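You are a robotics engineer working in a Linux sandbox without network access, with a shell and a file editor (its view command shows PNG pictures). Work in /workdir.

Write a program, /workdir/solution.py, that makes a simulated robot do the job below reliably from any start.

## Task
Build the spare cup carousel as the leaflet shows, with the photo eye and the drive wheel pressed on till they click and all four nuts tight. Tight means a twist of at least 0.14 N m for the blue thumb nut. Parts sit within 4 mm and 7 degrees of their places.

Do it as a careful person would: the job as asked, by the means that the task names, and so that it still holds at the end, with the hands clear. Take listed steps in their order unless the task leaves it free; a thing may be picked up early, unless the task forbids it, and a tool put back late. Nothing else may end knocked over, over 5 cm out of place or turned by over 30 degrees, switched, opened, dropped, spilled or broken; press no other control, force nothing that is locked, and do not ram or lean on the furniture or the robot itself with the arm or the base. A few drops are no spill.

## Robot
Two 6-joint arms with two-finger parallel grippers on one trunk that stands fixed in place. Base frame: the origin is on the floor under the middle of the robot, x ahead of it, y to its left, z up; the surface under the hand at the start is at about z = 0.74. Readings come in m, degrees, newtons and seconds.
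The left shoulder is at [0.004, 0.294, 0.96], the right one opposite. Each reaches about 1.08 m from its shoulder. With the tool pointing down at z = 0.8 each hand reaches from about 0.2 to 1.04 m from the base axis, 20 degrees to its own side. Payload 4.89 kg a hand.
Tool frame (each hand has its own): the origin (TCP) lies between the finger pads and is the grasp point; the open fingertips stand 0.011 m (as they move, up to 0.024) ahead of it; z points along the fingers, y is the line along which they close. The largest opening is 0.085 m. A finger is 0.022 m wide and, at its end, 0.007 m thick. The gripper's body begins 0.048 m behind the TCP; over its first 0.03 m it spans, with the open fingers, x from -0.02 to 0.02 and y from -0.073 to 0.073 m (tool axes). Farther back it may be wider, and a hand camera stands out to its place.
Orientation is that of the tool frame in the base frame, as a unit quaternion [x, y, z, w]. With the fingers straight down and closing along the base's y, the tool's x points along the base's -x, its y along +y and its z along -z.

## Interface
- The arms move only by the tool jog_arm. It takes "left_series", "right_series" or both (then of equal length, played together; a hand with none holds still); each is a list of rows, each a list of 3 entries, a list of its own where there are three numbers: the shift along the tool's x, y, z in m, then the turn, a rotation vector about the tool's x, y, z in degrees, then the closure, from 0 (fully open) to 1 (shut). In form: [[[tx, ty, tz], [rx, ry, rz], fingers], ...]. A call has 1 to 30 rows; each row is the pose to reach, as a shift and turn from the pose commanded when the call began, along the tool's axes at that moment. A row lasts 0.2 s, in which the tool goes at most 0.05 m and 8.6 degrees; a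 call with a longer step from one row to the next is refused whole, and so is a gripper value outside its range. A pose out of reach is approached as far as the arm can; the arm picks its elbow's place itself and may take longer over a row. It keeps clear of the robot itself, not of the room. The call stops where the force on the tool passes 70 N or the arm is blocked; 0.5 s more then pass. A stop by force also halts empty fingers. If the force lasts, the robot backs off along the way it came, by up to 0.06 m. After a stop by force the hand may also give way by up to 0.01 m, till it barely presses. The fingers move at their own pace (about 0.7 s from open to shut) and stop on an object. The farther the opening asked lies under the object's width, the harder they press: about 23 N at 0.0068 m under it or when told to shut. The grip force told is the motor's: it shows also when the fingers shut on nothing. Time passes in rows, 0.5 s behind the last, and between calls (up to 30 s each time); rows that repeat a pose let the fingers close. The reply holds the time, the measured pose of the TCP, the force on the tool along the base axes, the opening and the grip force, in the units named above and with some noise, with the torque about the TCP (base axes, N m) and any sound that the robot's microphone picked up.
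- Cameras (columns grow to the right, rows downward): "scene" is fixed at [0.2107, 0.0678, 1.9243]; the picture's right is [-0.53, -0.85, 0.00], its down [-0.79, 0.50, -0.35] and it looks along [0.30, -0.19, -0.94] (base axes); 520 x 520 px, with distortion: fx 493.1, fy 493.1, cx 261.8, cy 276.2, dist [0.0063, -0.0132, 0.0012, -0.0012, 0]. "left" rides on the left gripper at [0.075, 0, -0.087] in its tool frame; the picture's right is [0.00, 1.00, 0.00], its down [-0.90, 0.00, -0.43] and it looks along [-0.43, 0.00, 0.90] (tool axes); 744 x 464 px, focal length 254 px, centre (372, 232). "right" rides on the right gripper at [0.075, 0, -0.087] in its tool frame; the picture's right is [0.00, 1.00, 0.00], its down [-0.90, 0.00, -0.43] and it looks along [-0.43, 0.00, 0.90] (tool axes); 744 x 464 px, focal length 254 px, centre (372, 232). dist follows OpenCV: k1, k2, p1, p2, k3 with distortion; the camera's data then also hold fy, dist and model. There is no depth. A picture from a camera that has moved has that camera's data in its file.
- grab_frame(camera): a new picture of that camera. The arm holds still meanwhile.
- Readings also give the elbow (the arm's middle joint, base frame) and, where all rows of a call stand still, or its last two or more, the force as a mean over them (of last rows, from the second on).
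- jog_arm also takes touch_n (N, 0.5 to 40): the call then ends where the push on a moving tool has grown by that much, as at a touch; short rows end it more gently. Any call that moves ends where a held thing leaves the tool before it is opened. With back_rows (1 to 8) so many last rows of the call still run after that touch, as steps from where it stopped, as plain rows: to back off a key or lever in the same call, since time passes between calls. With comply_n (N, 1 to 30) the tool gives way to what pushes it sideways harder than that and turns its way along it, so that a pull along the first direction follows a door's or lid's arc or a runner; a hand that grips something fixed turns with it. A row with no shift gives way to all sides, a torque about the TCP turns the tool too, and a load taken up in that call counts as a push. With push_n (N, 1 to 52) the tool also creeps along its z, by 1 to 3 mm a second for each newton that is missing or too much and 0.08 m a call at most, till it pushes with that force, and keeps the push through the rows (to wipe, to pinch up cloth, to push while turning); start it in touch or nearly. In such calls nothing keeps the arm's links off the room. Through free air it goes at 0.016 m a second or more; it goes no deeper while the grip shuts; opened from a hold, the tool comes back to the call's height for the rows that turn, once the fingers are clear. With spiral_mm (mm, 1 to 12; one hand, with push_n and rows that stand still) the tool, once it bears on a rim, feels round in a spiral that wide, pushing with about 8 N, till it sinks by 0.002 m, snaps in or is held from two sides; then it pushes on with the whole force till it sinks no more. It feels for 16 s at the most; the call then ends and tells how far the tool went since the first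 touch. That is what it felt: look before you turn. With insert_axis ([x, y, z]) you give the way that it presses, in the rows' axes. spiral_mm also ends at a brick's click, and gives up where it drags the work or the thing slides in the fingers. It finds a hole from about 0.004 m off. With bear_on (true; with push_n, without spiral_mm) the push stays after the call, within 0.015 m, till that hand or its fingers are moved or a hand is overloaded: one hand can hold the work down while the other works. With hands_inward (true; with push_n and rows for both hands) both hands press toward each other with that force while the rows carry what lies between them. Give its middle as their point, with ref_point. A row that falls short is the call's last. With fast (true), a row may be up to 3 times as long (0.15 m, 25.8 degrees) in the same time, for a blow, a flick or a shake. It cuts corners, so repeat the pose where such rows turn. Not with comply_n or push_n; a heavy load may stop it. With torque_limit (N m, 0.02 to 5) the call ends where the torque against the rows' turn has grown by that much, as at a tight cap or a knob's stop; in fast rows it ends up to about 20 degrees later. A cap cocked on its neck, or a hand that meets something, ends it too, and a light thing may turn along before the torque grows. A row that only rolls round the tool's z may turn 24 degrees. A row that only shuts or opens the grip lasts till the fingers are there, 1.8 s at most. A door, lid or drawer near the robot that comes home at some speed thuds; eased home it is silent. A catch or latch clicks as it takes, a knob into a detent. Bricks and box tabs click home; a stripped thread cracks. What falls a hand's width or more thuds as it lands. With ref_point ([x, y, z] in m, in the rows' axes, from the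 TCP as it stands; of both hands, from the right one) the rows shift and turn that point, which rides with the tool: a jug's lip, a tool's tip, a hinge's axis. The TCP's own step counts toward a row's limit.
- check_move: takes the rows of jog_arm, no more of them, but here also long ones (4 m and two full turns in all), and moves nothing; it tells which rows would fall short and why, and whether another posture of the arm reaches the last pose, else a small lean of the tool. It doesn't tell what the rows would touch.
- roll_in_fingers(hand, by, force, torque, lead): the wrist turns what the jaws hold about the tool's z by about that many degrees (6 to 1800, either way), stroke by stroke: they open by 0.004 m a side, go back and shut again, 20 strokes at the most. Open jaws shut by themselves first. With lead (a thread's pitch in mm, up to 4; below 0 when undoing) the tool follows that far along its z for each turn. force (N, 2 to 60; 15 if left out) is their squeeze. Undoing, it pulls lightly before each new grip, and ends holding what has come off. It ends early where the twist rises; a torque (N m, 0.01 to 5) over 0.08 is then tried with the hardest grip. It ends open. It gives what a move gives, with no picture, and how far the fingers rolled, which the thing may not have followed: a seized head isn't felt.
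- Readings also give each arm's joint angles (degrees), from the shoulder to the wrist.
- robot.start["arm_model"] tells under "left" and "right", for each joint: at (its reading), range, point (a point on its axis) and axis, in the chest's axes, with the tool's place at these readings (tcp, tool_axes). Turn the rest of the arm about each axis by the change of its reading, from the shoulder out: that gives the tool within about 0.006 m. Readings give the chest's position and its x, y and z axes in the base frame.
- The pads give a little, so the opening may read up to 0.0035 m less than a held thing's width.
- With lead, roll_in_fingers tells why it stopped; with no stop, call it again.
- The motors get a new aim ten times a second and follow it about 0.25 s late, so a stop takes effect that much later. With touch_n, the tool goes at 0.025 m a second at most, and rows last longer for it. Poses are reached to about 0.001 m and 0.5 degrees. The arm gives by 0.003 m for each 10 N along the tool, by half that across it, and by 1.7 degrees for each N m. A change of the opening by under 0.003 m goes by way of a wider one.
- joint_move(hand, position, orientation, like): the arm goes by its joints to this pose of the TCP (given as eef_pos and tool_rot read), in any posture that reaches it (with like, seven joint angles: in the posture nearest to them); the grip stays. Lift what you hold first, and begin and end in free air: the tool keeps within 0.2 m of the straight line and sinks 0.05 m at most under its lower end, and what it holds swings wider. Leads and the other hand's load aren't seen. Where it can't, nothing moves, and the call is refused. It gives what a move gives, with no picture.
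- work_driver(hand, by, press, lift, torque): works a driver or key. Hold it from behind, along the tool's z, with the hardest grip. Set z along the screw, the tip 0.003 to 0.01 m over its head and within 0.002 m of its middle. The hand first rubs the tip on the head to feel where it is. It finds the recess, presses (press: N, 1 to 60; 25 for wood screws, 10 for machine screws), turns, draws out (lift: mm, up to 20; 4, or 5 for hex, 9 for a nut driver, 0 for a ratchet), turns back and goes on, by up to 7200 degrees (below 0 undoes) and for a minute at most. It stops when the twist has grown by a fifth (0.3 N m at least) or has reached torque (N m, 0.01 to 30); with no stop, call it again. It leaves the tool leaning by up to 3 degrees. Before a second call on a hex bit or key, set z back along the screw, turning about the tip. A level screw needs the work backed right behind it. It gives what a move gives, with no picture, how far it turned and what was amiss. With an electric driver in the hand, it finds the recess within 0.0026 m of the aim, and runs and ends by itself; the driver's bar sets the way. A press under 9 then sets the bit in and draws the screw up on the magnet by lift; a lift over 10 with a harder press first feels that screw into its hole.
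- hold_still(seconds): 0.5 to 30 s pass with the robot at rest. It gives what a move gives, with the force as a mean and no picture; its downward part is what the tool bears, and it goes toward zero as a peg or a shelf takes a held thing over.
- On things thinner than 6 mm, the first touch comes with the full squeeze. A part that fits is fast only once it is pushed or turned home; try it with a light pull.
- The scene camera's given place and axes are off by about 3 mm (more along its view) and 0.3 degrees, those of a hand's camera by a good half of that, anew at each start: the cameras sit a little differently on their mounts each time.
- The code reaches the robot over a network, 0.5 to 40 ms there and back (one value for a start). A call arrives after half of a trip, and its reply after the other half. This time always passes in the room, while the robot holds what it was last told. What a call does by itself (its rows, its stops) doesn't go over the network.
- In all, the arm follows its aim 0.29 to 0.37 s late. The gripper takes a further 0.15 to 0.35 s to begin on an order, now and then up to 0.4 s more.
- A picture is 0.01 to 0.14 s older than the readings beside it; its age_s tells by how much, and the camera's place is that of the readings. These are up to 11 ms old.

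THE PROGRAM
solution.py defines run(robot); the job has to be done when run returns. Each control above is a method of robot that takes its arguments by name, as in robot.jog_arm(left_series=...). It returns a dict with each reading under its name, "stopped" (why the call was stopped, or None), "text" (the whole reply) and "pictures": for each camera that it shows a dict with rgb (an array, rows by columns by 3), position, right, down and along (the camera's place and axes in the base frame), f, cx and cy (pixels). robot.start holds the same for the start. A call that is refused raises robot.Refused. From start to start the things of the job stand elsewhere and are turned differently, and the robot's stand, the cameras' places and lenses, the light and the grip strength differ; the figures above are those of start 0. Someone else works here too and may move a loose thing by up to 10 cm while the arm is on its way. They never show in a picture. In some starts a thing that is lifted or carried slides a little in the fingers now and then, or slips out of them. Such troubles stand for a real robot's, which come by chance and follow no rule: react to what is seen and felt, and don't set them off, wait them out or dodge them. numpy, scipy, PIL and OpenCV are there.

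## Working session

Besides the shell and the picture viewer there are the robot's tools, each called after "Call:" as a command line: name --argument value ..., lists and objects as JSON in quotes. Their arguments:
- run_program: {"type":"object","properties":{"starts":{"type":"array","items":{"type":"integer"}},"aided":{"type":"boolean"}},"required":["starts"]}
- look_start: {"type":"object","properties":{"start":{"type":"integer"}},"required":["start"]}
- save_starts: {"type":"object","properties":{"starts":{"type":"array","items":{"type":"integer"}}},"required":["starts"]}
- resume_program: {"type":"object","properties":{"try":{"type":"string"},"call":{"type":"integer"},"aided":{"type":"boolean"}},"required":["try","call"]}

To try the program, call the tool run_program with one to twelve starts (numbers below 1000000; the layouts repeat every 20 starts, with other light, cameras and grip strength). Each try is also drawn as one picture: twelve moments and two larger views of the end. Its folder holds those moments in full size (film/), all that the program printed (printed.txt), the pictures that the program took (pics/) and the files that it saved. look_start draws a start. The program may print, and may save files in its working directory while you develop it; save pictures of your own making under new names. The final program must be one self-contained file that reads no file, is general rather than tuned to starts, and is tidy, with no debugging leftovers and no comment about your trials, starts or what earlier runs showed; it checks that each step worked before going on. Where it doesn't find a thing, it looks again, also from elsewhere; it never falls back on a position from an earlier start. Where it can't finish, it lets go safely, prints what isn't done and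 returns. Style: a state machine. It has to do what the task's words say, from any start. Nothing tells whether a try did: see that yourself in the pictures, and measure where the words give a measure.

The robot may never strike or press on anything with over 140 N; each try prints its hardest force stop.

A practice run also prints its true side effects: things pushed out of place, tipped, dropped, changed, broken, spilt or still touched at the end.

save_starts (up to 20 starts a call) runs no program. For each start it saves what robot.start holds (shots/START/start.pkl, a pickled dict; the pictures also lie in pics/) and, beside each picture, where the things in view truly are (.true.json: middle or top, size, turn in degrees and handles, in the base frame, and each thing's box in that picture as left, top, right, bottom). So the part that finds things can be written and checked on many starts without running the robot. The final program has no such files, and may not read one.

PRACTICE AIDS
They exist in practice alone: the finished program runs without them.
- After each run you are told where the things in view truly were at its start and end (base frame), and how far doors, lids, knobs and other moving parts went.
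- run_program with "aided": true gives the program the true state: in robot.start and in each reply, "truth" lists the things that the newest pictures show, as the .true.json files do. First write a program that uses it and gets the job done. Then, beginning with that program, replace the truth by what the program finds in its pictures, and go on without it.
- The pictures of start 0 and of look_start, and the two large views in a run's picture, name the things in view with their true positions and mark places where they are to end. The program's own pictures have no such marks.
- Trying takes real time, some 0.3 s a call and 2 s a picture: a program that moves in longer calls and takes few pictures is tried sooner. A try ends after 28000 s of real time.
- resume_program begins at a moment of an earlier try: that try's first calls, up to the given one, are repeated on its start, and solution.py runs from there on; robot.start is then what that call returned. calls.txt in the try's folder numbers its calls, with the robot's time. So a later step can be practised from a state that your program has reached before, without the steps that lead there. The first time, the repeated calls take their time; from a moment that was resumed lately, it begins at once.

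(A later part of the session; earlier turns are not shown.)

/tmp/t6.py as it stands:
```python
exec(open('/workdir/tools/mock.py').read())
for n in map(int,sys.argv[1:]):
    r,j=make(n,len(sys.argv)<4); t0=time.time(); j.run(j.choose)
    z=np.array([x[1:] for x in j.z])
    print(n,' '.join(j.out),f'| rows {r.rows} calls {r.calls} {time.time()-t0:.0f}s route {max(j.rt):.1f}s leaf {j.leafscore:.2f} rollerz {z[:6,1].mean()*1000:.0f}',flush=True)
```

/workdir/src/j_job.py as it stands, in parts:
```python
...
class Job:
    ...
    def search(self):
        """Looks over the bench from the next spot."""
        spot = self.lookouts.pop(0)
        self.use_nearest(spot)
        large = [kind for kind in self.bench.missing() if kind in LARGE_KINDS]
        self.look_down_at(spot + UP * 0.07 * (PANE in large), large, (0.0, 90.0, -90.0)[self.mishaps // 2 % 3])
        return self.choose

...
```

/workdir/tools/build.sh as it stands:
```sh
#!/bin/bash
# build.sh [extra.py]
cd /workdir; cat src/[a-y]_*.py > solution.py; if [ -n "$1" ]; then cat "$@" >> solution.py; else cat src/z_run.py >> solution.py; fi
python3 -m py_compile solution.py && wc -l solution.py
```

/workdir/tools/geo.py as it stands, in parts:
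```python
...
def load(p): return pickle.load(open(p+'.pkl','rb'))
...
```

```bash
cd /workdir; python3 - <<'E'
import glob
for f in sorted(glob.glob('src/*.py')):
    s=open(f).read().strip('\n')+'\n'
    open(f,'w').write(s if f.endswith('a_head.py') else '\n\n'+s)
E
tools/build.sh; grep -n -B3 "^# -----\|^def run" solution.py | grep -c '^[0-9]*-$'; cp solution.py /tmp/final_v1.py; tail -8 solution.py; timeout 200 python3 /tmp/t6.py 0 | tail -5
```

```text
2200 solution.py
20
            arm.set_opening(min(arm.opening + 0.015, FULL_OPENING))
            arm.move(arm.within_reach(arm.tool.raised(0.08)), 0.01)
        print("Not done:", ", ".join(place.kind.name for place in self.todo) or "the deck's last turn")


def run(robot):
    job = Job(robot)
    job.run(job.locate)
The carousel is built.
0 ro:41/34 ro:42/37 ro:41/36 ro:35/35 ro:33/32 ro:51/39 be:26/50 ey:33/33 mo:56/38 wh:23/38 deL:33/64 ri:24/79 nu:38/39 nu:22/55 nu:32/39 nu:48/35 pa:43/70 pa:45/43 pa:34/46 | rows 1916 calls 222 59s route 1.9s leaf 0.89 rollerz 35
```

Call:
run_program --starts '[143,151,158,165]' --aided false

```text
start 143: the program ran to its end; ended at 1758 s after 528 calls; force stops 0; side effects: none; picture: runs/025_start143/film.png
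truly, at the start (base frame, m): yellow ball roller middle [0.565, -0.466, 0.76], turned 52.0 degrees; yellow ball roller middle [0.461, -0.491, 0.76], turned -15.0 degrees; yellow ball roller middle [0.583, -0.34, 0.76], turned 88.0 degrees; yellow ball roller middle [0.471, -0.232, 0.76], turned -26.0 degrees; yellow ball roller middle [0.548, -0.166, 0.76], turned 136.0 degrees; yellow ball roller middle [0.566, -0.296, 0.76], turned -43.0 degrees; ball bearing middle [0.43, -0.069, 0.747], turned -69.0 degrees; green gear motor middle [0.749, -0.092, 0.757], turned 165.0 degrees; carousel deck middle [0.61, 0.398, 0.758], turned -65.0 degrees; hub ring middle [0.686, -0.217, 0.746], turned -19.0 degrees; curved drum pane middle [0.695, -0.332, 0.825], turned 0.0 degrees; curved drum pane middle [0.695, -0.368, 0.825], turned 0.0 degrees; curved drum pane middle [0.695, -0.404, 0.825], turned 0.0 degrees; red photo eye middle [0.474, -0.175, 0.747], turned 173.0 degrees; orange drive wheel middle [0.462, -0.4, 0.747], turned -75.0 degrees; blue thumb nut middle [0.448, -0.28, 0.747], turned -9.0 degrees
truly, at the end (base frame, m): yellow ball roller middle [0.48, 0.024, 0.772], turned 92.0 degrees; yellow ball roller middle [0.537, -0.075, 0.772], turned 43.0 degrees; yellow ball roller middle [0.653, -0.075, 0.772], turned 116.0 degrees; yellow ball roller middle [0.537, 0.124, 0.772], turned 64.0 degrees; ball bearing middle [0.595, 0.025, 0.785], turned -67.0 degrees; green gear motor middle [0.595, -0.042, 0.769], turned -90.0 degrees; carousel deck middle [0.594, 0.026, 0.796], turned -90.0 degrees; hub ring middle [0.595, 0.025, 0.801], turned 0.0 degrees; curved drum pane middle [0.714, 0.026, 0.875], turned 91.0 degrees; curved drum pane middle [0.655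, -0.077, 0.875], turned 31.0 degrees; curved drum pane middle [0.653, 0.131, 0.875], turned 151.0 degrees; red photo eye middle [0.595, 0.024, 0.801], turned -172.0 degrees; blue thumb nut middle [0.562, -0.007, 0.814], turned -20.0 degrees; blue thumb nut middle [0.627, -0.007, 0.814], turned -8.0 degrees; blue thumb nut middle [0.562, 0.058, 0.814], turned -46.0 degrees; blue thumb nut middle [0.627, 0.058, 0.814], turned -172.0 degrees
Mishap: the drum pane doesn't go in
The carousel is built.

start 151: the program ran to its end; ended at 946 s after 513 calls; force stops 0; side effects: none; picture: runs/025_start151/film.png
truly, at the start (base frame, m): yellow ball roller middle [0.415, -0.054, 0.76], turned -26.0 degrees; yellow ball roller middle [0.497, -0.224, 0.76], turned 56.0 degrees; yellow ball roller middle [0.421, 0.028, 0.76], turned -40.0 degrees; yellow ball roller middle [0.42, -0.261, 0.76], turned -155.0 degrees; yellow ball roller middle [0.404, -0.142, 0.76], turned 30.0 degrees; yellow ball roller middle [0.676, -0.352, 0.76], turned 170.0 degrees; ball bearing middle [0.521, -0.054, 0.747], turned -36.0 degrees; green gear motor middle [0.493, -0.145, 0.757], turned 3.0 degrees; carousel deck middle [0.554, 0.574, 0.758], turned 128.0 degrees; hub ring middle [0.667, -0.049, 0.746], turned -123.0 degrees; curved drum pane middle [0.645, -0.182, 0.825], turned 0.0 degrees; curved drum pane middle [0.645, -0.218, 0.825], turned 0.0 degrees; curved drum pane middle [0.645, -0.254, 0.825], turned 0.0 degrees; red photo eye middle [0.396, 0.071, 0.747], turned -84.0 degrees; orange drive wheel middle [0.588, -0.329, 0.747], turned -33.0 degrees; blue thumb nut middle [0.483, -0.312, 0.747], turned 14.0 degrees
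truly, at the end (base frame, m): yellow ball roller middle [0.43, 0.173, 0.772], turned 72.0 degrees; yellow ball roller middle [0.659, 0.174, 0.772], turned -56.0 degrees; yellow ball roller middle [0.487, 0.075, 0.772], turned -124.0 degrees; yellow ball roller middle [0.487, 0.273, 0.772], turned 60.0 degrees; yellow ball roller middle [0.603, 0.075, 0.772], turned -132.0 degrees; ball bearing middle [0.545, 0.174, 0.785], turned -21.0 degrees; green gear motor middle [0.545, 0.108, 0.769], turned -90.0 degrees; carousel deck middle [0.709, 0.273, 0.775], turned -92.0 degrees; hub ring middle [0.667, -0.049, 0.746], turned -123.0 degrees; curved drum pane middle [0.645, -0.182, 0.825], turned 0.0 degrees; curved drum pane middle [0.645, -0.218, 0.825], turned 0.0 degrees; curved drum pane middle [0.645, -0.254, 0.825], turned 0.0 degrees; red photo eye middle [0.545, 0.174, 0.801], turned -70.0 degrees; orange drive wheel middle [0.545, 0.121, 0.783], turned 26.0 degrees; blue thumb nut middle [0.483, -0.312, 0.747], turned 14.0 degrees; blue thumb nut middle [0.425, -0.198, 0.747], turned -64.0 degrees
Mishap: the deck slipped out of the fingers
Mishap: the deck slipped out of the fingers
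Mishap: no deck is to be seen
Mishap: no deck is to be seen
Mishap: no deck is to be seen
Mishap: no deck is to be seen
Mishap: no deck is to be seen
Not done: deck, hub ring, thumb nut, thumb nut, thumb nut, thumb nut, drum pane, drum pane, drum pane

start 158: the program ran to its end; ended at 2292 s after 780 calls; force stops 0; side effects: none; picture: runs/025_start158/film.png
truly, at the start (base frame, m): yellow ball roller middle [0.601, -0.327, 0.76], turned -150.0 degrees; yellow ball roller middle [0.611, 0.035, 0.76], turned 149.0 degrees; yellow ball roller middle [0.6, -0.041, 0.76], turned 78.0 degrees; yellow ball roller middle [0.587, -0.145, 0.76], turned 26.0 degrees; yellow ball roller middle [0.669, -0.353, 0.76], turned -7.0 degrees; yellow ball roller middle [0.585, -0.203, 0.76], turned -112.0 degrees; ball bearing middle [0.664, -0.04, 0.747], turned 133.0 degrees; green gear motor middle [0.654, -0.211, 0.757], turned 30.0 degrees; carousel deck middle [0.742, 0.557, 0.758], turned 95.0 degrees; hub ring middle [0.803, -0.044, 0.746], turned 161.0 degrees; curved drum pane middle [0.795, -0.182, 0.825], turned 0.0 degrees; curved drum pane middle [0.795, -0.218, 0.825], turned 0.0 degrees; curved drum pane middle [0.795, -0.254, 0.825], turned 0.0 degrees; red photo eye middle [0.566, 0.017, 0.747], turned 111.0 degrees; orange drive wheel middle [0.912, -0.225, 0.747], turned 146.0 degrees; blue thumb nut middle [0.514, -0.105, 0.747], turned -162.0 degrees
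truly, at the end (base frame, m): yellow ball roller middle [0.637, 0.074, 0.772], turned -120.0 degrees; yellow ball roller middle [0.752, 0.274, 0.772], turned 108.0 degrees; yellow ball roller middle [0.753, 0.075, 0.772], turned 22.0 degrees; green gear motor middle [0.695, 0.108, 0.769], turned -90.0 degrees; carousel deck middle [0.694, 0.176, 0.796], turned -91.0 degrees; hub ring middle [0.694, 0.176, 0.801], turned 179.0 degrees; curved drum pane middle [0.743, 0.066, 0.884], turned 29.0 degrees; curved drum pane middle [0.817, -0.028, 0.75], turned 35.0 degrees; curved drum pane middle [0.818, -0.031, 0.754], turned 35.0 degrees; red photo eye middle [0.695, 0.174, 0.801], turned 111.0 degrees; blue thumb nut middle [0.661, 0.144, 0.814], turned -141.0 degrees; blue thumb nut middle [0.726, 0.142, 0.814], turned -159.0 degrees; blue thumb nut middle [0.663, 0.209, 0.814], turned 139.0 degrees; blue thumb nut middle [0.728, 0.207, 0.814], turned 141.0 degrees; box of seals middle [0.58, -0.65, 0.754], turned 6.0 degrees; box of test strips middle [0.58, -0.745, 0.752], turned -2.0 degrees
Mishap: the right arm has no clear way
Mishap: the drum pane is no longer where it was
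Mishap: the drum pane slipped out of the fingers
Mishap: the drum pane slipped out of the fingers
Mishap: no drum pane is to be seen
Mishap: no drum pane is to be seen
Mishap: no drum pane is to be seen
Not done: drum pane, drum pane, drum pane

start 165: the program ran to its end; ended at 1494 s after 418 calls; force stops 0; side effects: none; picture: runs/025_start165/film.png
truly, at the start (base frame, m): yellow ball roller middle [0.573, -0.261, 0.76], turned -8.0 degrees; yellow ball roller middle [0.577, -0.211, 0.76], turned 72.0 degrees; yellow ball roller middle [0.605, -0.33, 0.76], turned 7.0 degrees; yellow ball roller middle [0.556, -0.037, 0.76], turned -170.0 degrees; yellow ball roller middle [0.509, -0.301, 0.76], turned 40.0 degrees; yellow ball roller middle [0.524, -0.389, 0.76], turned 111.0 degrees; ball bearing middle [0.492, 0.044, 0.747], turned -24.0 degrees; green gear motor middle [0.582, -0.122, 0.757], turned -118.0 degrees; carousel deck middle [0.656, 0.522, 0.758], turned 106.0 degrees; hub ring middle [0.702, -0.135, 0.746], turned -166.0 degrees; curved drum pane middle [0.745, -0.232, 0.825], turned 0.0 degrees; curved drum pane middle [0.745, -0.268, 0.825], turned 0.0 degrees; curved drum pane middle [0.745, -0.304, 0.825], turned 0.0 degrees; red photo eye middle [0.463, 0.165, 0.747], turned 153.0 degrees; orange drive wheel middle [0.624, -0.384, 0.747], turned -164.0 degrees; blue thumb nut middle [0.885, -0.374, 0.747], turned -170.0 degrees
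truly, at the end (base frame, m): yellow ball roller middle [0.588, 0.024, 0.772], turned 37.0 degrees; yellow ball roller middle [0.703, 0.025, 0.772], turned 155.0 degrees; green gear motor middle [0.645, 0.058, 0.769], turned -90.0 degrees; carousel deck middle [0.645, 0.124, 0.796], turned -89.0 degrees; hub ring middle [0.644, 0.124, 0.801], turned -90.0 degrees; curved drum pane middle [0.703, 0.227, 0.875], turned 151.0 degrees; curved drum pane middle [0.706, 0.021, 0.875], turned 31.0 degrees; curved drum pane middle [0.764, 0.125, 0.875], turned 91.0 degrees; red photo eye middle [0.645, 0.124, 0.801], turned -162.0 degrees; blue thumb nut middle [0.678, 0.091, 0.814], turned -165.0 degrees; blue thumb nut middle [0.613, 0.091, 0.814], turned 140.0 degrees; blue thumb nut middle [0.677, 0.156, 0.814], turned -17.0 degrees; blue thumb nut middle [0.612, 0.156, 0.814], turned 146.0 degrees; box of seals middle [0.53, -0.7, 0.754], turned 6.0 degrees; box of test strips middle [0.53, -0.795, 0.752], turned -2.0 degrees; box of grease middle [0.655, -0.695, 0.755], turned 3.0 degrees
The carousel is built.
```

```bash
cd /workdir; ls runs/025_start151 runs/025_start151/film; cat runs/025_start151/printed.txt | head -30; awk '{printf "%s:%s:%s ", $1,$2,substr($4,1,1)}' runs/025_start151/calls.txt | cut -c1-4000; ls runs/025_start151/pics | grep png | tr '\n' ' '
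```

```text
runs/025_start151:
calls.txt
film
film.png
pics
printed.txt
solution.py

runs/025_start151/film:
00_0s.png
01_30s.png
02_80s.png
03_119s.png
04_158s.png
05_208s.png
06_303s.png
07_394s.png
08_494s.png
09_615s.png
10_845s.png
11_946s.png
Mishap: the deck slipped out of the fingers
Mishap: the deck slipped out of the fingers
Mishap: no deck is to be seen
Mishap: no deck is to be seen
Mishap: no deck is to be seen
Mishap: no deck is to be seen
Mishap: no deck is to be seen
Not done: deck, hub ring, thumb nut, thumb nut, thumb nut, thumb nut, drum pane, drum pane, drum pane
1:4.3:j 2:5.4:j 3:8.3:j 4:8.3:g 5:15.6:j 6:15.6:g 7:20.1:j 8:20.1:g 9:24.6:j 10:24.6:g 11:29.2:j 12:30.3:j 13:34.2:j 14:34.2:g 15:38.2:j 16:40.9:j 17:40.9:g 18:48.9:j 19:48.9:g 20:53.4:j 21:53.4:g 22:57.9:j 23:57.9:g 24:62.8:j 25:67.5:j 26:67.5:g 27:68.7:j 28:70.6:j 29:71.7:j 30:73.3:j 31:80.4:j 32:80.4:g 33:81.5:j 34:83.0:j 35:91.0:j 36:92.4:j 37:94.1:j 38:94.1:g 39:95.5:j 40:99.4:j 41:99.4:g 42:100.6:j 43:102.5:j 44:104.0:j 45:112.3:j 46:114.1:j 47:114.1:g 48:115.2:j 49:117.5:j 50:119.2:j 51:120.9:j 52:120.9:g 53:122.2:j 54:126.9:j 55:126.9:g 56:128.2:j 57:130.0:j 58:131.1:j 59:132.8:j 60:141.2:j 61:142.8:j 62:142.8:g 63:144.2:j 64:145.2:j 65:147.4:j 66:148.9:j 67:150.6:j 68:150.6:g 69:151.8:j 70:156.7:j 71:156.7:g 72:158.0:j 73:159.8:j 74:160.9:j 75:162.0:j 76:163.4:j 77:171.9:j 78:173.9:j 79:173.9:g 80:175.3:j 81:176.4:j 82:177.7:j 83:184.4:j 84:185.8:j 85:187.5:j 86:187.5:g 87:188.8:j 88:193.3:j 89:193.3:g 90:194.4:j 91:196.3:j 92:197.4:j 93:198.4:j 94:200.1:j 95:208.3:j 96:209.5:j 97:209.5:g 98:210.7:j 99:211.7:j 100:213.9:j 101:215.4:j 102:217.0:j 103:217.0:g 104:218.2:j 105:223.7:j 106:223.7:g 107:225.9:j 108:227.0:j 109:228.8:j 110:229.9:j 111:231.6:j 112:240.0:j 113:245.5:j 114:245.5:g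 115:246.8:j 116:247.8:j 117:251.2:j 118:252.9:j 119:254.6:j 120:254.6:g 121:256.1:j 122:258.8:j 123:258.8:g 124:260.0:j 125:261.5:j 126:262.6:j 127:264.7:j 128:271.2:j 129:271.2:g 130:272.3:j 131:274.4:j 132:281.3:j 133:282.8:j 134:284.2:j 135:284.2:g 136:286.0:j 137:288.9:j 138:288.9:g 139:290.1:j 140:291.5:j 141:293.0:j 142:298.8:j 143:298.8:g 144:299.9:j 145:301.0:j 146:302.7:j 147:304.2:j 148:305.6:j 149:305.6:g 150:307.6:j 151:311.2:j 152:311.2:g 153:312.4:j 154:313.5:j 155:315.4:j 156:317.5:j 157:324.6:j 158:324.6:g 159:325.9:j 160:327.0:j 161:328.2:j 162:332.6:j 163:334.0:j 164:335.7:j 165:335.7:g 166:337.4:j 167:339.5:j 168:341.4:j 169:344.1:j 170:345.1:j 171:347.0:j 172:348.7:j 173:348.7:g 174:350.3:j 175:356.4:j 176:356.4:g 177:357.5:j 178:359.0:j 179:361.1:j 180:369.6:j 181:372.9:j 182:372.9:g 183:374.2:j 184:375.3:j 185:377.4:j 186:378.9:j 187:380.3:j 188:380.3:g 189:386.7:j 190:388.4:j 191:393.9:j 192:393.9:g 193:395.7:j 194:397.4:j 195:399.6:j 196:404.6:j 197:406.3:j 198:408.4:j 199:412.3:j 200:412.3:g 201:414.0:j 202:418.7:j 203:418.7:g 204:420.5:j 205:422.2:j 206:424.5:j 207:433.3:j 208:435.6:j 209:437.2:j 210:439.3:j 211:445.2:j 212:445.2:g 213:446.5:j 214:449.0:j 215:449.0:g 216:450.2:j 217:452.9:j 218:452.9:g 219:454.2:j 220:458.0:j 221:458.0:g 222:459.2:j 223:461.9:j 224:461.9:g 225:463.0:j 226:467.7:j 227:467.7:g 228:468.9:j 229:472.4:j 230:472.4:g 231:473.6:j 232:478.5:j 233:478.5:g 234:479.7:j 235:482.6:j 236:482.6:g 237:487.2:j 238:488.8:j 239:493.7:j 240:493.7:g 241:494.9:j 242:497.8:j 243:497.8:g 244:503.0:j 245:504.0:j 246:508.5:j 247:508.5:g 248:513.2:j 249:514.2:j 250:519.5:j 251:519.5:g 252:524.9:j 253:526.0:j 254:530.9:j 255:530.9:g 256:532.0:j 257:534.7:j 258:534.7:g 259:539.9:j 260:540.9:j 261:545.4:j 262:545.4:g 263:546.7:j 264:549.4:j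 265:549.4:g 266:554.0:j 267:555.1:j 268:559.8:j 269:559.8:g 270:564.5:j 271:565.6:j 272:570.3:j 273:570.3:g 274:572.1:j 275:573.2:j 276:575.0:j 277:575.0:g 278:576.3:j 279:578.0:j 280:578.0:g 281:579.2:j 282:582.1:j 283:582.1:g 284:583.2:j 285:586.5:j 286:586.5:g 287:587.7:j 288:590.6:j 289:590.6:g 290:591.8:j 291:595.1:j 292:595.1:g 293:596.2:j 294:601.3:j 295:601.3:g 296:602.6:j 297:606.9:j 298:606.9:g 299:608.1:j 300:611.4:j 301:611.4:g 302:612.5:j 303:615.2:j 304:615.2:g 305:620.9:j 306:622.0:j 307:626.6:j 308:626.6:g 309:627.9:j 310:630.8:j 311:630.8:g 312:632.0:j 313:634.7:j 314:634.7:g 315:635.9:j 316:640.2:j 317:640.2:g 318:641.5:j 319:644.1:j 320:644.1:g 321:645.4:j 322:648.2:j 323:648.2:g 324:649.4:j 325:653.7:j 326:653.7:g 327:654.8:j 328:657.5:j 329:657.5:g 330:658.6:j 331:661.5:j 332:661.5:g 333:663.2:j 334:664.3:j 335:670.0:j 336:671.7:j 337:671.7:g 338:672.8:j 339:674.5:j 340:674.5:g 341:675.6:j 342:678.5:j 343:678.5:g 344:679.6:j 345:682.9:j 346:682.9:g 3
000_left.png 000_right.png 000_scene.png 005_left.png 008_left.png 010_left.png 013_left.png 018_right.png 022_right.png 025_right.png 027_right.png 030_right.png 034_right.png 042_right.png 049_right.png 053_right.png 060_right.png 066_right.png 070_right.png 078_right.png 085_right.png 088_right.png 098_right.png 106_right.png 109_right.png 119_right.png 125_right.png 129_right.png 138_right.png 145_right.png 148_right.png 155_right.png 161_right.png 165_right.png 170_right.png 177_right.png 180_right.png 187_right.png 194_right.png 203_right.png 206_right.png 213_right.png 219_right.png 224_left.png 232_left.png 236_left.png 246_left.png 249_left.png 252_left.png 255_left.png 258_left.png 261_left.png 265_left.png 268_left.png 271_left.png 276_right.png 279_right.png 283_left.png 287_right.png 292_left.png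 295_left.png 299_right.png 302_right.png 307_left.png 311_right.png 315_right.png 318_right.png 321_right.png 325_right.png 328_right.png 331_right.png 334_right.png 337_right.png 340_right.png 344_right.png 348_left.png 351_left.png 354_left.png 357_left.png 360_left.png 364_left.png 367_left.png 370_left.png 373_left.png 378_left.png 381_left.png 384_left.png 388_left.png 391_left.png 394_left.png 397_left.png 400_left.png 403_left.png 406_left.png 409_left.png 413_left.png 416_left.png 420_right.png 423_right.png 426_right.png 429_right.png 432_right.png 435_right.png 440_right.png 443_right.png 446_right.png 449_right.png 452_right.png 455_right.png 458_right.png 461_right.png 464_right.png 468_right.png 472_left.png 475_left.png 478_left.png 481_left.png 484_left.png 487_left.png 490_left.png 493_left.png 497_left.png 501_left.png 504_left.png 507_left.png 510_left.png 513_left.png 516_left.png 519_left.png 522_left.png 526_left.png 529_left.png 532_left.png 535_left.png 538_left.png 542_right.png 545_right.png 548_right.png 551_right.png 554_right.png 558_right.png 
```

View /workdir/runs/025_start151/film.png

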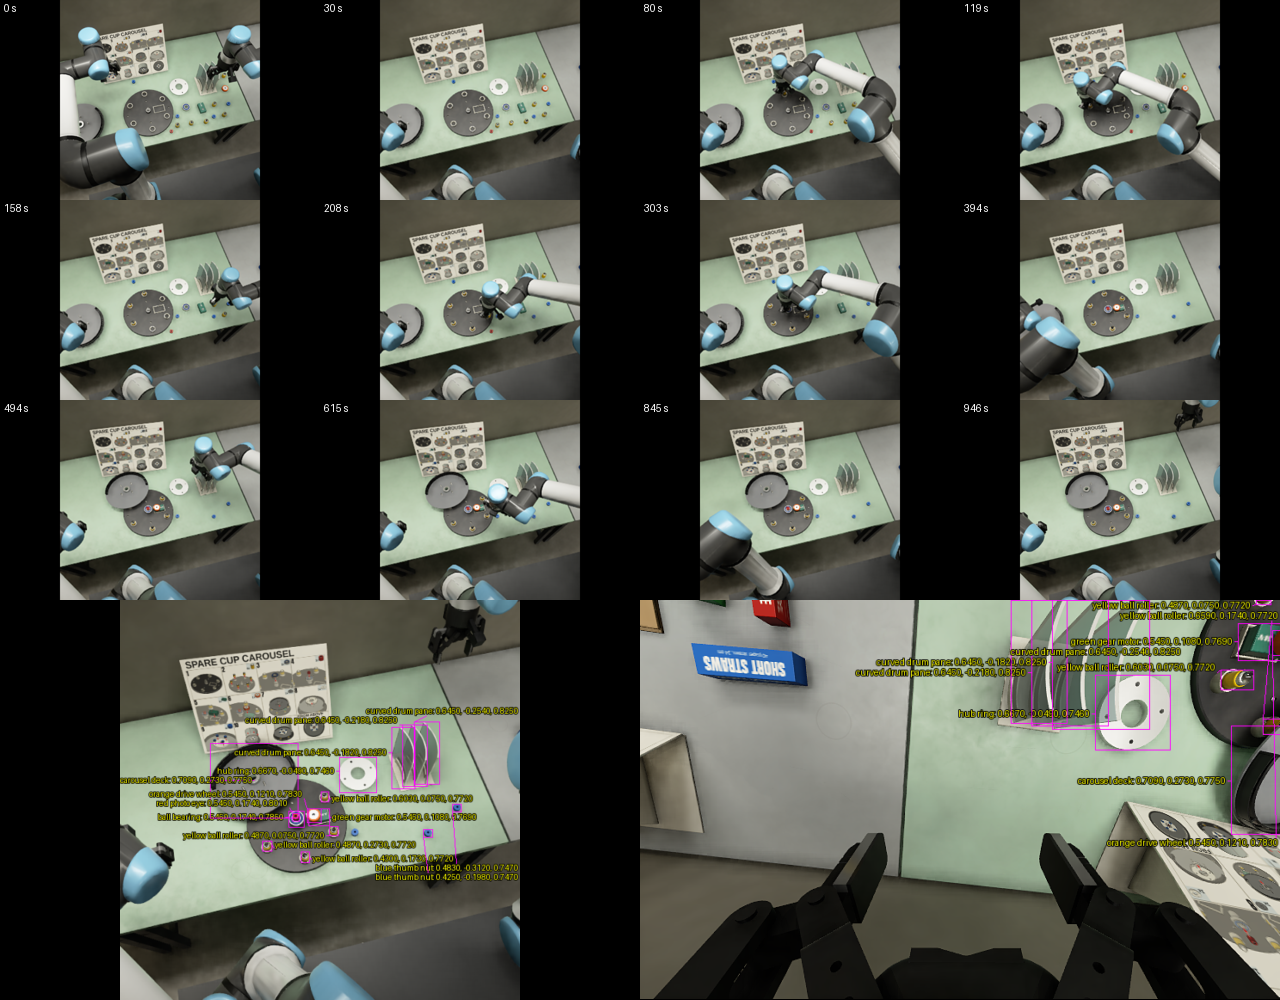

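View /workdir/runs/025_start158/film.png

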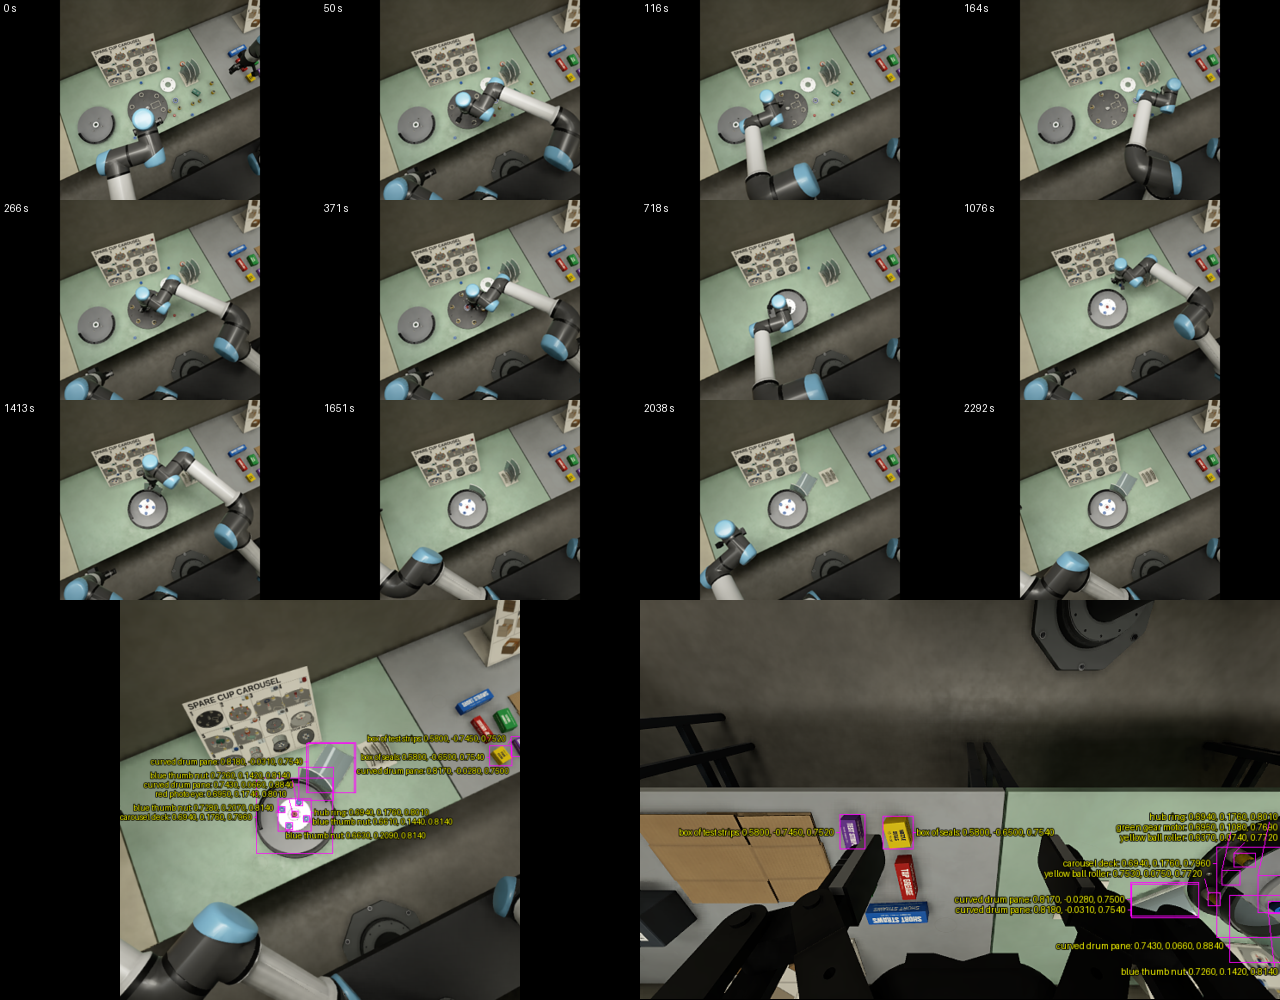

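```bash
cd /workdir; cat runs/025_start158/pics/000_left.json | head -c 1200; echo; cat > tools/pp.py <<'E'
import sys,glob,json,re,numpy as np
from scipy.spatial.transform import Rotation
def toolof(j):
    C=np.array([j['right'],j['down'],j['along']]).T
    M=np.array([[0,1,0],[-.9,0,-.43],[-.43,0,.9]]).T; M/=np.linalg.norm(M,axis=0)
    R=C@M.T; p=np.array(j['position'])-R@[0.075,0,-0.087]
    return p,R
if __name__=='__main__':
    d=sys.argv[1]; lo=int(sys.argv[2]); hi=int(sys.argv[3])
    for f in sorted(glob.glob(d+'/pics/*.json')):
        n=int(re.search(r'(\d+)_\w+.json',f).group(1))
        if lo<=n<=hi and 'scene' not in f:
            j=json.load(open(f)); p,R=toolof(j)
            print(f.split('/')[-1],j.get('time_s'),(p*1000).round(1),'yaw',round(np.degrees(np.arctan2(R[1,1],R[0,1]))-90),'tilt',round(np.degrees(np.arccos(min(1,-R[2,2])))))
E
python3 tools/pp.py runs/025_start151 215 250; awk '$1>=186&&$1<=215{printf "%s:%s:%s ", $1,$2,substr($4,1,1)}' runs/025_start151/calls.txt; echo; python3 tools/pp.py runs/025_start158 380 1000 | head -90
```

```text
{"position": [0.4414, 0.2172, 1.1956], "right": [-0.0003, 1.0, 0.0008], "down": [0.9022, -0.0, 0.4313], "along": [0.4313, 0.0009, -0.9022], "f": 254.4, "cx": 372.0, "cy": 232.0, "age_s": 0.027}
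219_right.json None [544.3 119.4 831.2] yaw 89 tilt 0
224_left.json None [552.  576.1 843.5] yaw -232 tilt 0
232_left.json None [551.7 509.4 930.5] yaw 10 tilt 10
236_left.json None [555.6 564.7 844.3] yaw -239 tilt 0
246_left.json None [546.1 186.2 930.9] yaw 64 tilt 10
249_left.json None [624.1 312.3 929.6] yaw 79 tilt 10
186:378.9:j 187:380.3:j 188:380.3:g 189:386.7:j 190:388.4:j 191:393.9:j 192:393.9:g 193:395.7:j 194:397.4:j 195:399.6:j 196:404.6:j 197:406.3:j 198:408.4:j 199:412.3:j 200:412.3:g 201:414.0:j 202:418.7:j 203:418.7:g 204:420.5:j 205:422.2:j 206:424.5:j 207:433.3:j 208:435.6:j 209:437.2:j 210:439.3:j 211:445.2:j 212:445.2:g 213:446.5:j 214:449.0:j 215:449.0:g 
381_right.json None [603.  172.4 876.9] yaw 2 tilt 0
384_right.json None [ 795.6 -187.7  948.9] yaw 1 tilt 0
391_right.json None [757.6  66.1 971.4] yaw 30 tilt 0
396_right.json None [755.   63.5 966.5] yaw 30 tilt 0
402_right.json None [756.4  65.  966.2] yaw 29 tilt 1
407_right.json None [757.4  65.3 966.7] yaw 29 tilt 1
413_right.json None [759.   65.3 966. ] yaw 30 tilt 2
419_right.json None [764.2  73.  968. ] yaw 36 tilt 3
425_right.json None [773.4  80.6 966.4] yaw 42 tilt 3
443_right.json None [604.4 180.2 876.6] yaw -1 tilt 0
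452_right.json None [603.9 178.9 876.6] yaw -1 tilt 0
456_left.json None [756.4  65.7 997.7] yaw -151 tilt 1
459_left.json None [ 757.3   67.  1024.8] yaw -247 tilt 0
465_left.json None [ 757.3   66.3 1000.7] yaw 63 tilt 10
468_left.json None [775.3  36.  998.5] yaw 62 tilt 10
471_left.json None [ 594.8   34.3 1000.5] yaw 54 tilt 10
474_left.json None [856.5  81.2 999.2] yaw 67 tilt 10
478_right.json None [ 777.7 -144.5 1000.6] yaw -249 tilt 10
482_left.json None [773.6 314.  996.4] yaw 81 tilt 10
486_right.json None [ 598.3 -144.1 1000.1] yaw -243 tilt 10
489_right.json None [ 888.7 -160.4 1000. ] yaw -252 tilt 10
494_left.json None [594.8 314.4 999.8] yaw 79 tilt 10
497_left.json None [919.4 321.6 999.2] yaw 83 tilt 10
501_right.json None [ 777.  -321.6  999.3] yaw -263 tilt 10
504_right.json None [ 598.8 -324.8  999.7] yaw -260 tilt 10
508_left.json None [ 772.7  494.6 1000.8] yaw -264 tilt 10
512_right.json None [ 922.8 -326.9  999.8] yaw -264 tilt 10
516_left.json None [ 594.8  495.2 1000.3] yaw -262 tilt 10
519_left.json None [ 924.6  494.3 1000.6] yaw -265 tilt 10
522_left.json None [ 769.3  675.5 1002. ] yaw -250 tilt 10
525_left.json None [593.8 674.9 998.9] yaw -244 tilt 10
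529_left.json None [890.3 657.7 997.1] yaw -254 tilt 10
533_right.json None [ 794.7 -224.6  949.8] yaw 1 tilt 1
539_right.json None [756.8  66.6 974.6] yaw 30 tilt 0
545_right.json None [755.   65.7 967.2] yaw 28 tilt 1
551_right.json None [755.5  64.4 967.7] yaw 28 tilt 1
558_right.json None [754.   68.3 999.3] yaw -235 tilt 10
561_right.json None [ 776.5   37.5 1000.3] yaw -238 tilt 10
564_right.json None [ 592.8   33.9 1001.2] yaw -230 tilt 10
567_right.json None [830.3 -26.9 997.2] yaw -243 tilt 10
570_right.json None [ 776.4 -142.   998.9] yaw -249 tilt 10
575_left.json None [ 774.6  315.8 1001.3] yaw 82 tilt 10
579_right.json None [ 595.7 -143.6 1000.2] yaw -243 tilt 10
582_right.json None [ 888.1 -163.2  999.3] yaw -253 tilt 10
586_left.json None [ 593.9  313.2 1000.7] yaw 79 tilt 10
589_left.json None [917.9 321.6 999.8] yaw 83 tilt 10
593_right.json None [ 776.8 -324.1  999.6] yaw -263 tilt 10
596_right.json None [ 598.1 -325.7  999.4] yaw -260 tilt 10
600_left.json None [ 773.5  495.3 1002.9] yaw -264 tilt 10
604_right.json None [ 922.5 -324.  1002.7] yaw -264 tilt 10
608_left.json None [594.  495.5 999.8] yaw -262 tilt 10
612_left.json None [ 922.6  493.1 1000.6] yaw -265 tilt 10
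615_left.json None [773.8 675.5 999. ] yaw -250 tilt 10
618_left.json None [590.9 674.6 999.4] yaw -244 tilt 10
621_left.json None [ 891.4  659.1 1000.2] yaw -254 tilt 10
625_right.json None [ 791.6 -260.7  948.5] yaw 0 tilt 0
631_right.json None [754.3  65.2 972. ] yaw 29 tilt 1
637_right.json None [753.3  65.  967. ] yaw 28 tilt 0
643_right.json None [753.3  65.  966.6] yaw 27 tilt 1
649_right.json None [753.9  62.9 966.8] yaw 27 tilt 3
655_right.json None [ 750.8   68.4 1000.9] yaw -55 tilt 10
658_right.json None [776.   37.3 999.1] yaw -58 tilt 10
661_right.json None [ 595.    35.2 1000.9] yaw -49 tilt 10
665_right.json None [829.5 -26.4 998.5] yaw -63 tilt 10
668_right.json None [ 776.4 -145.   999.3] yaw -69 tilt 10
672_left.json None [775.3 315.8 998.9] yaw -98 tilt 10
676_right.json None [ 597.3 -145.   998.9] yaw -63 tilt 10
679_right.json None [ 884.  -163.1  997.7] yaw -73 tilt 10
683_left.json None [ 593.6  314.  1000.1] yaw -101 tilt 10
686_left.json None [ 919.4  320.7 1001.4] yaw -97 tilt 10
690_right.json None [ 777.8 -324.6  999.9] yaw -83 tilt 10
693_right.json None [ 595.8 -325.   997.4] yaw -80 tilt 10
697_left.json None [ 773.4  495.3 1000.3] yaw -84 tilt 10
701_right.json None [ 922.2 -329.4 1000.3] yaw -84 tilt 10
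706_left.json None [ 593.4  495.6 1000.7] yaw -82 tilt 10
709_left.json None [ 925.   492.1 1000.2] yaw -85 tilt 10
712_left.json None [ 772.2  677.  1001.1] yaw -71 tilt 10
715_left.json None [ 592.8  675.4 1000.2] yaw -64 tilt 10
718_left.json None [ 893.7  660.8 1000.8] yaw -74 tilt 10
722_left.json None [881.  656.4 998.4] yaw -74 tilt 10
725_left.json None [ 894.9  660.1 1000.3] yaw -74 tilt 10
728_left.json None [ 770.8  675.  1002. ] yaw -70 tilt 10
731_left.json None [922.7 493.6 999.8] yaw -85 tilt 10
734_left.json None [ 773.4  497.  1004.8] yaw -84 tilt 10
737_left.json None [593.2 676.2 998.9] yaw -65 tilt 10
740_left.json None [ 593.9  493.4 1000.3] yaw -82 tilt 10
743_left.json None [918.5 319.4 998. ] yaw -97 tilt 10
746_left.json None [774.9 318.3 999.9] yaw -98 tilt 10
749_left.json None [ 595.1  313.7 1000.4] yaw -101 tilt 10
752_left.json None [ 859.    77.6 1001.1] yaw -113 tilt 10
```

```bash
cd /workdir; cat > tools/mont.py <<'E'
import sys,glob,cv2,numpy as np
d=sys.argv[1]; cols=int(sys.argv[2]); ims=[]
for n in sys.argv[3:]:
    f=glob.glob(f'{d}/pics/{int(n):03d}_*.png')[0]; im=cv2.imread(f)
    cv2.putText(im,n,(5,20),0,0.7,(0,255,255),2); ims.append(im)
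while len(ims)%cols: ims.append(ims[0]*0)
cv2.imwrite('/workdir/view/a.png',np.vstack([np.hstack(ims[i:i+cols]) for i in range(0,len(ims),cols)]))
E
python3 tools/mont.py runs/025_start158 2 384 391 396 407 425 443; cp view/a.png view/b.png; python3 tools/mont.py runs/025_start151 2 224 232 236 246 249 252
```

```text
(no output)
```

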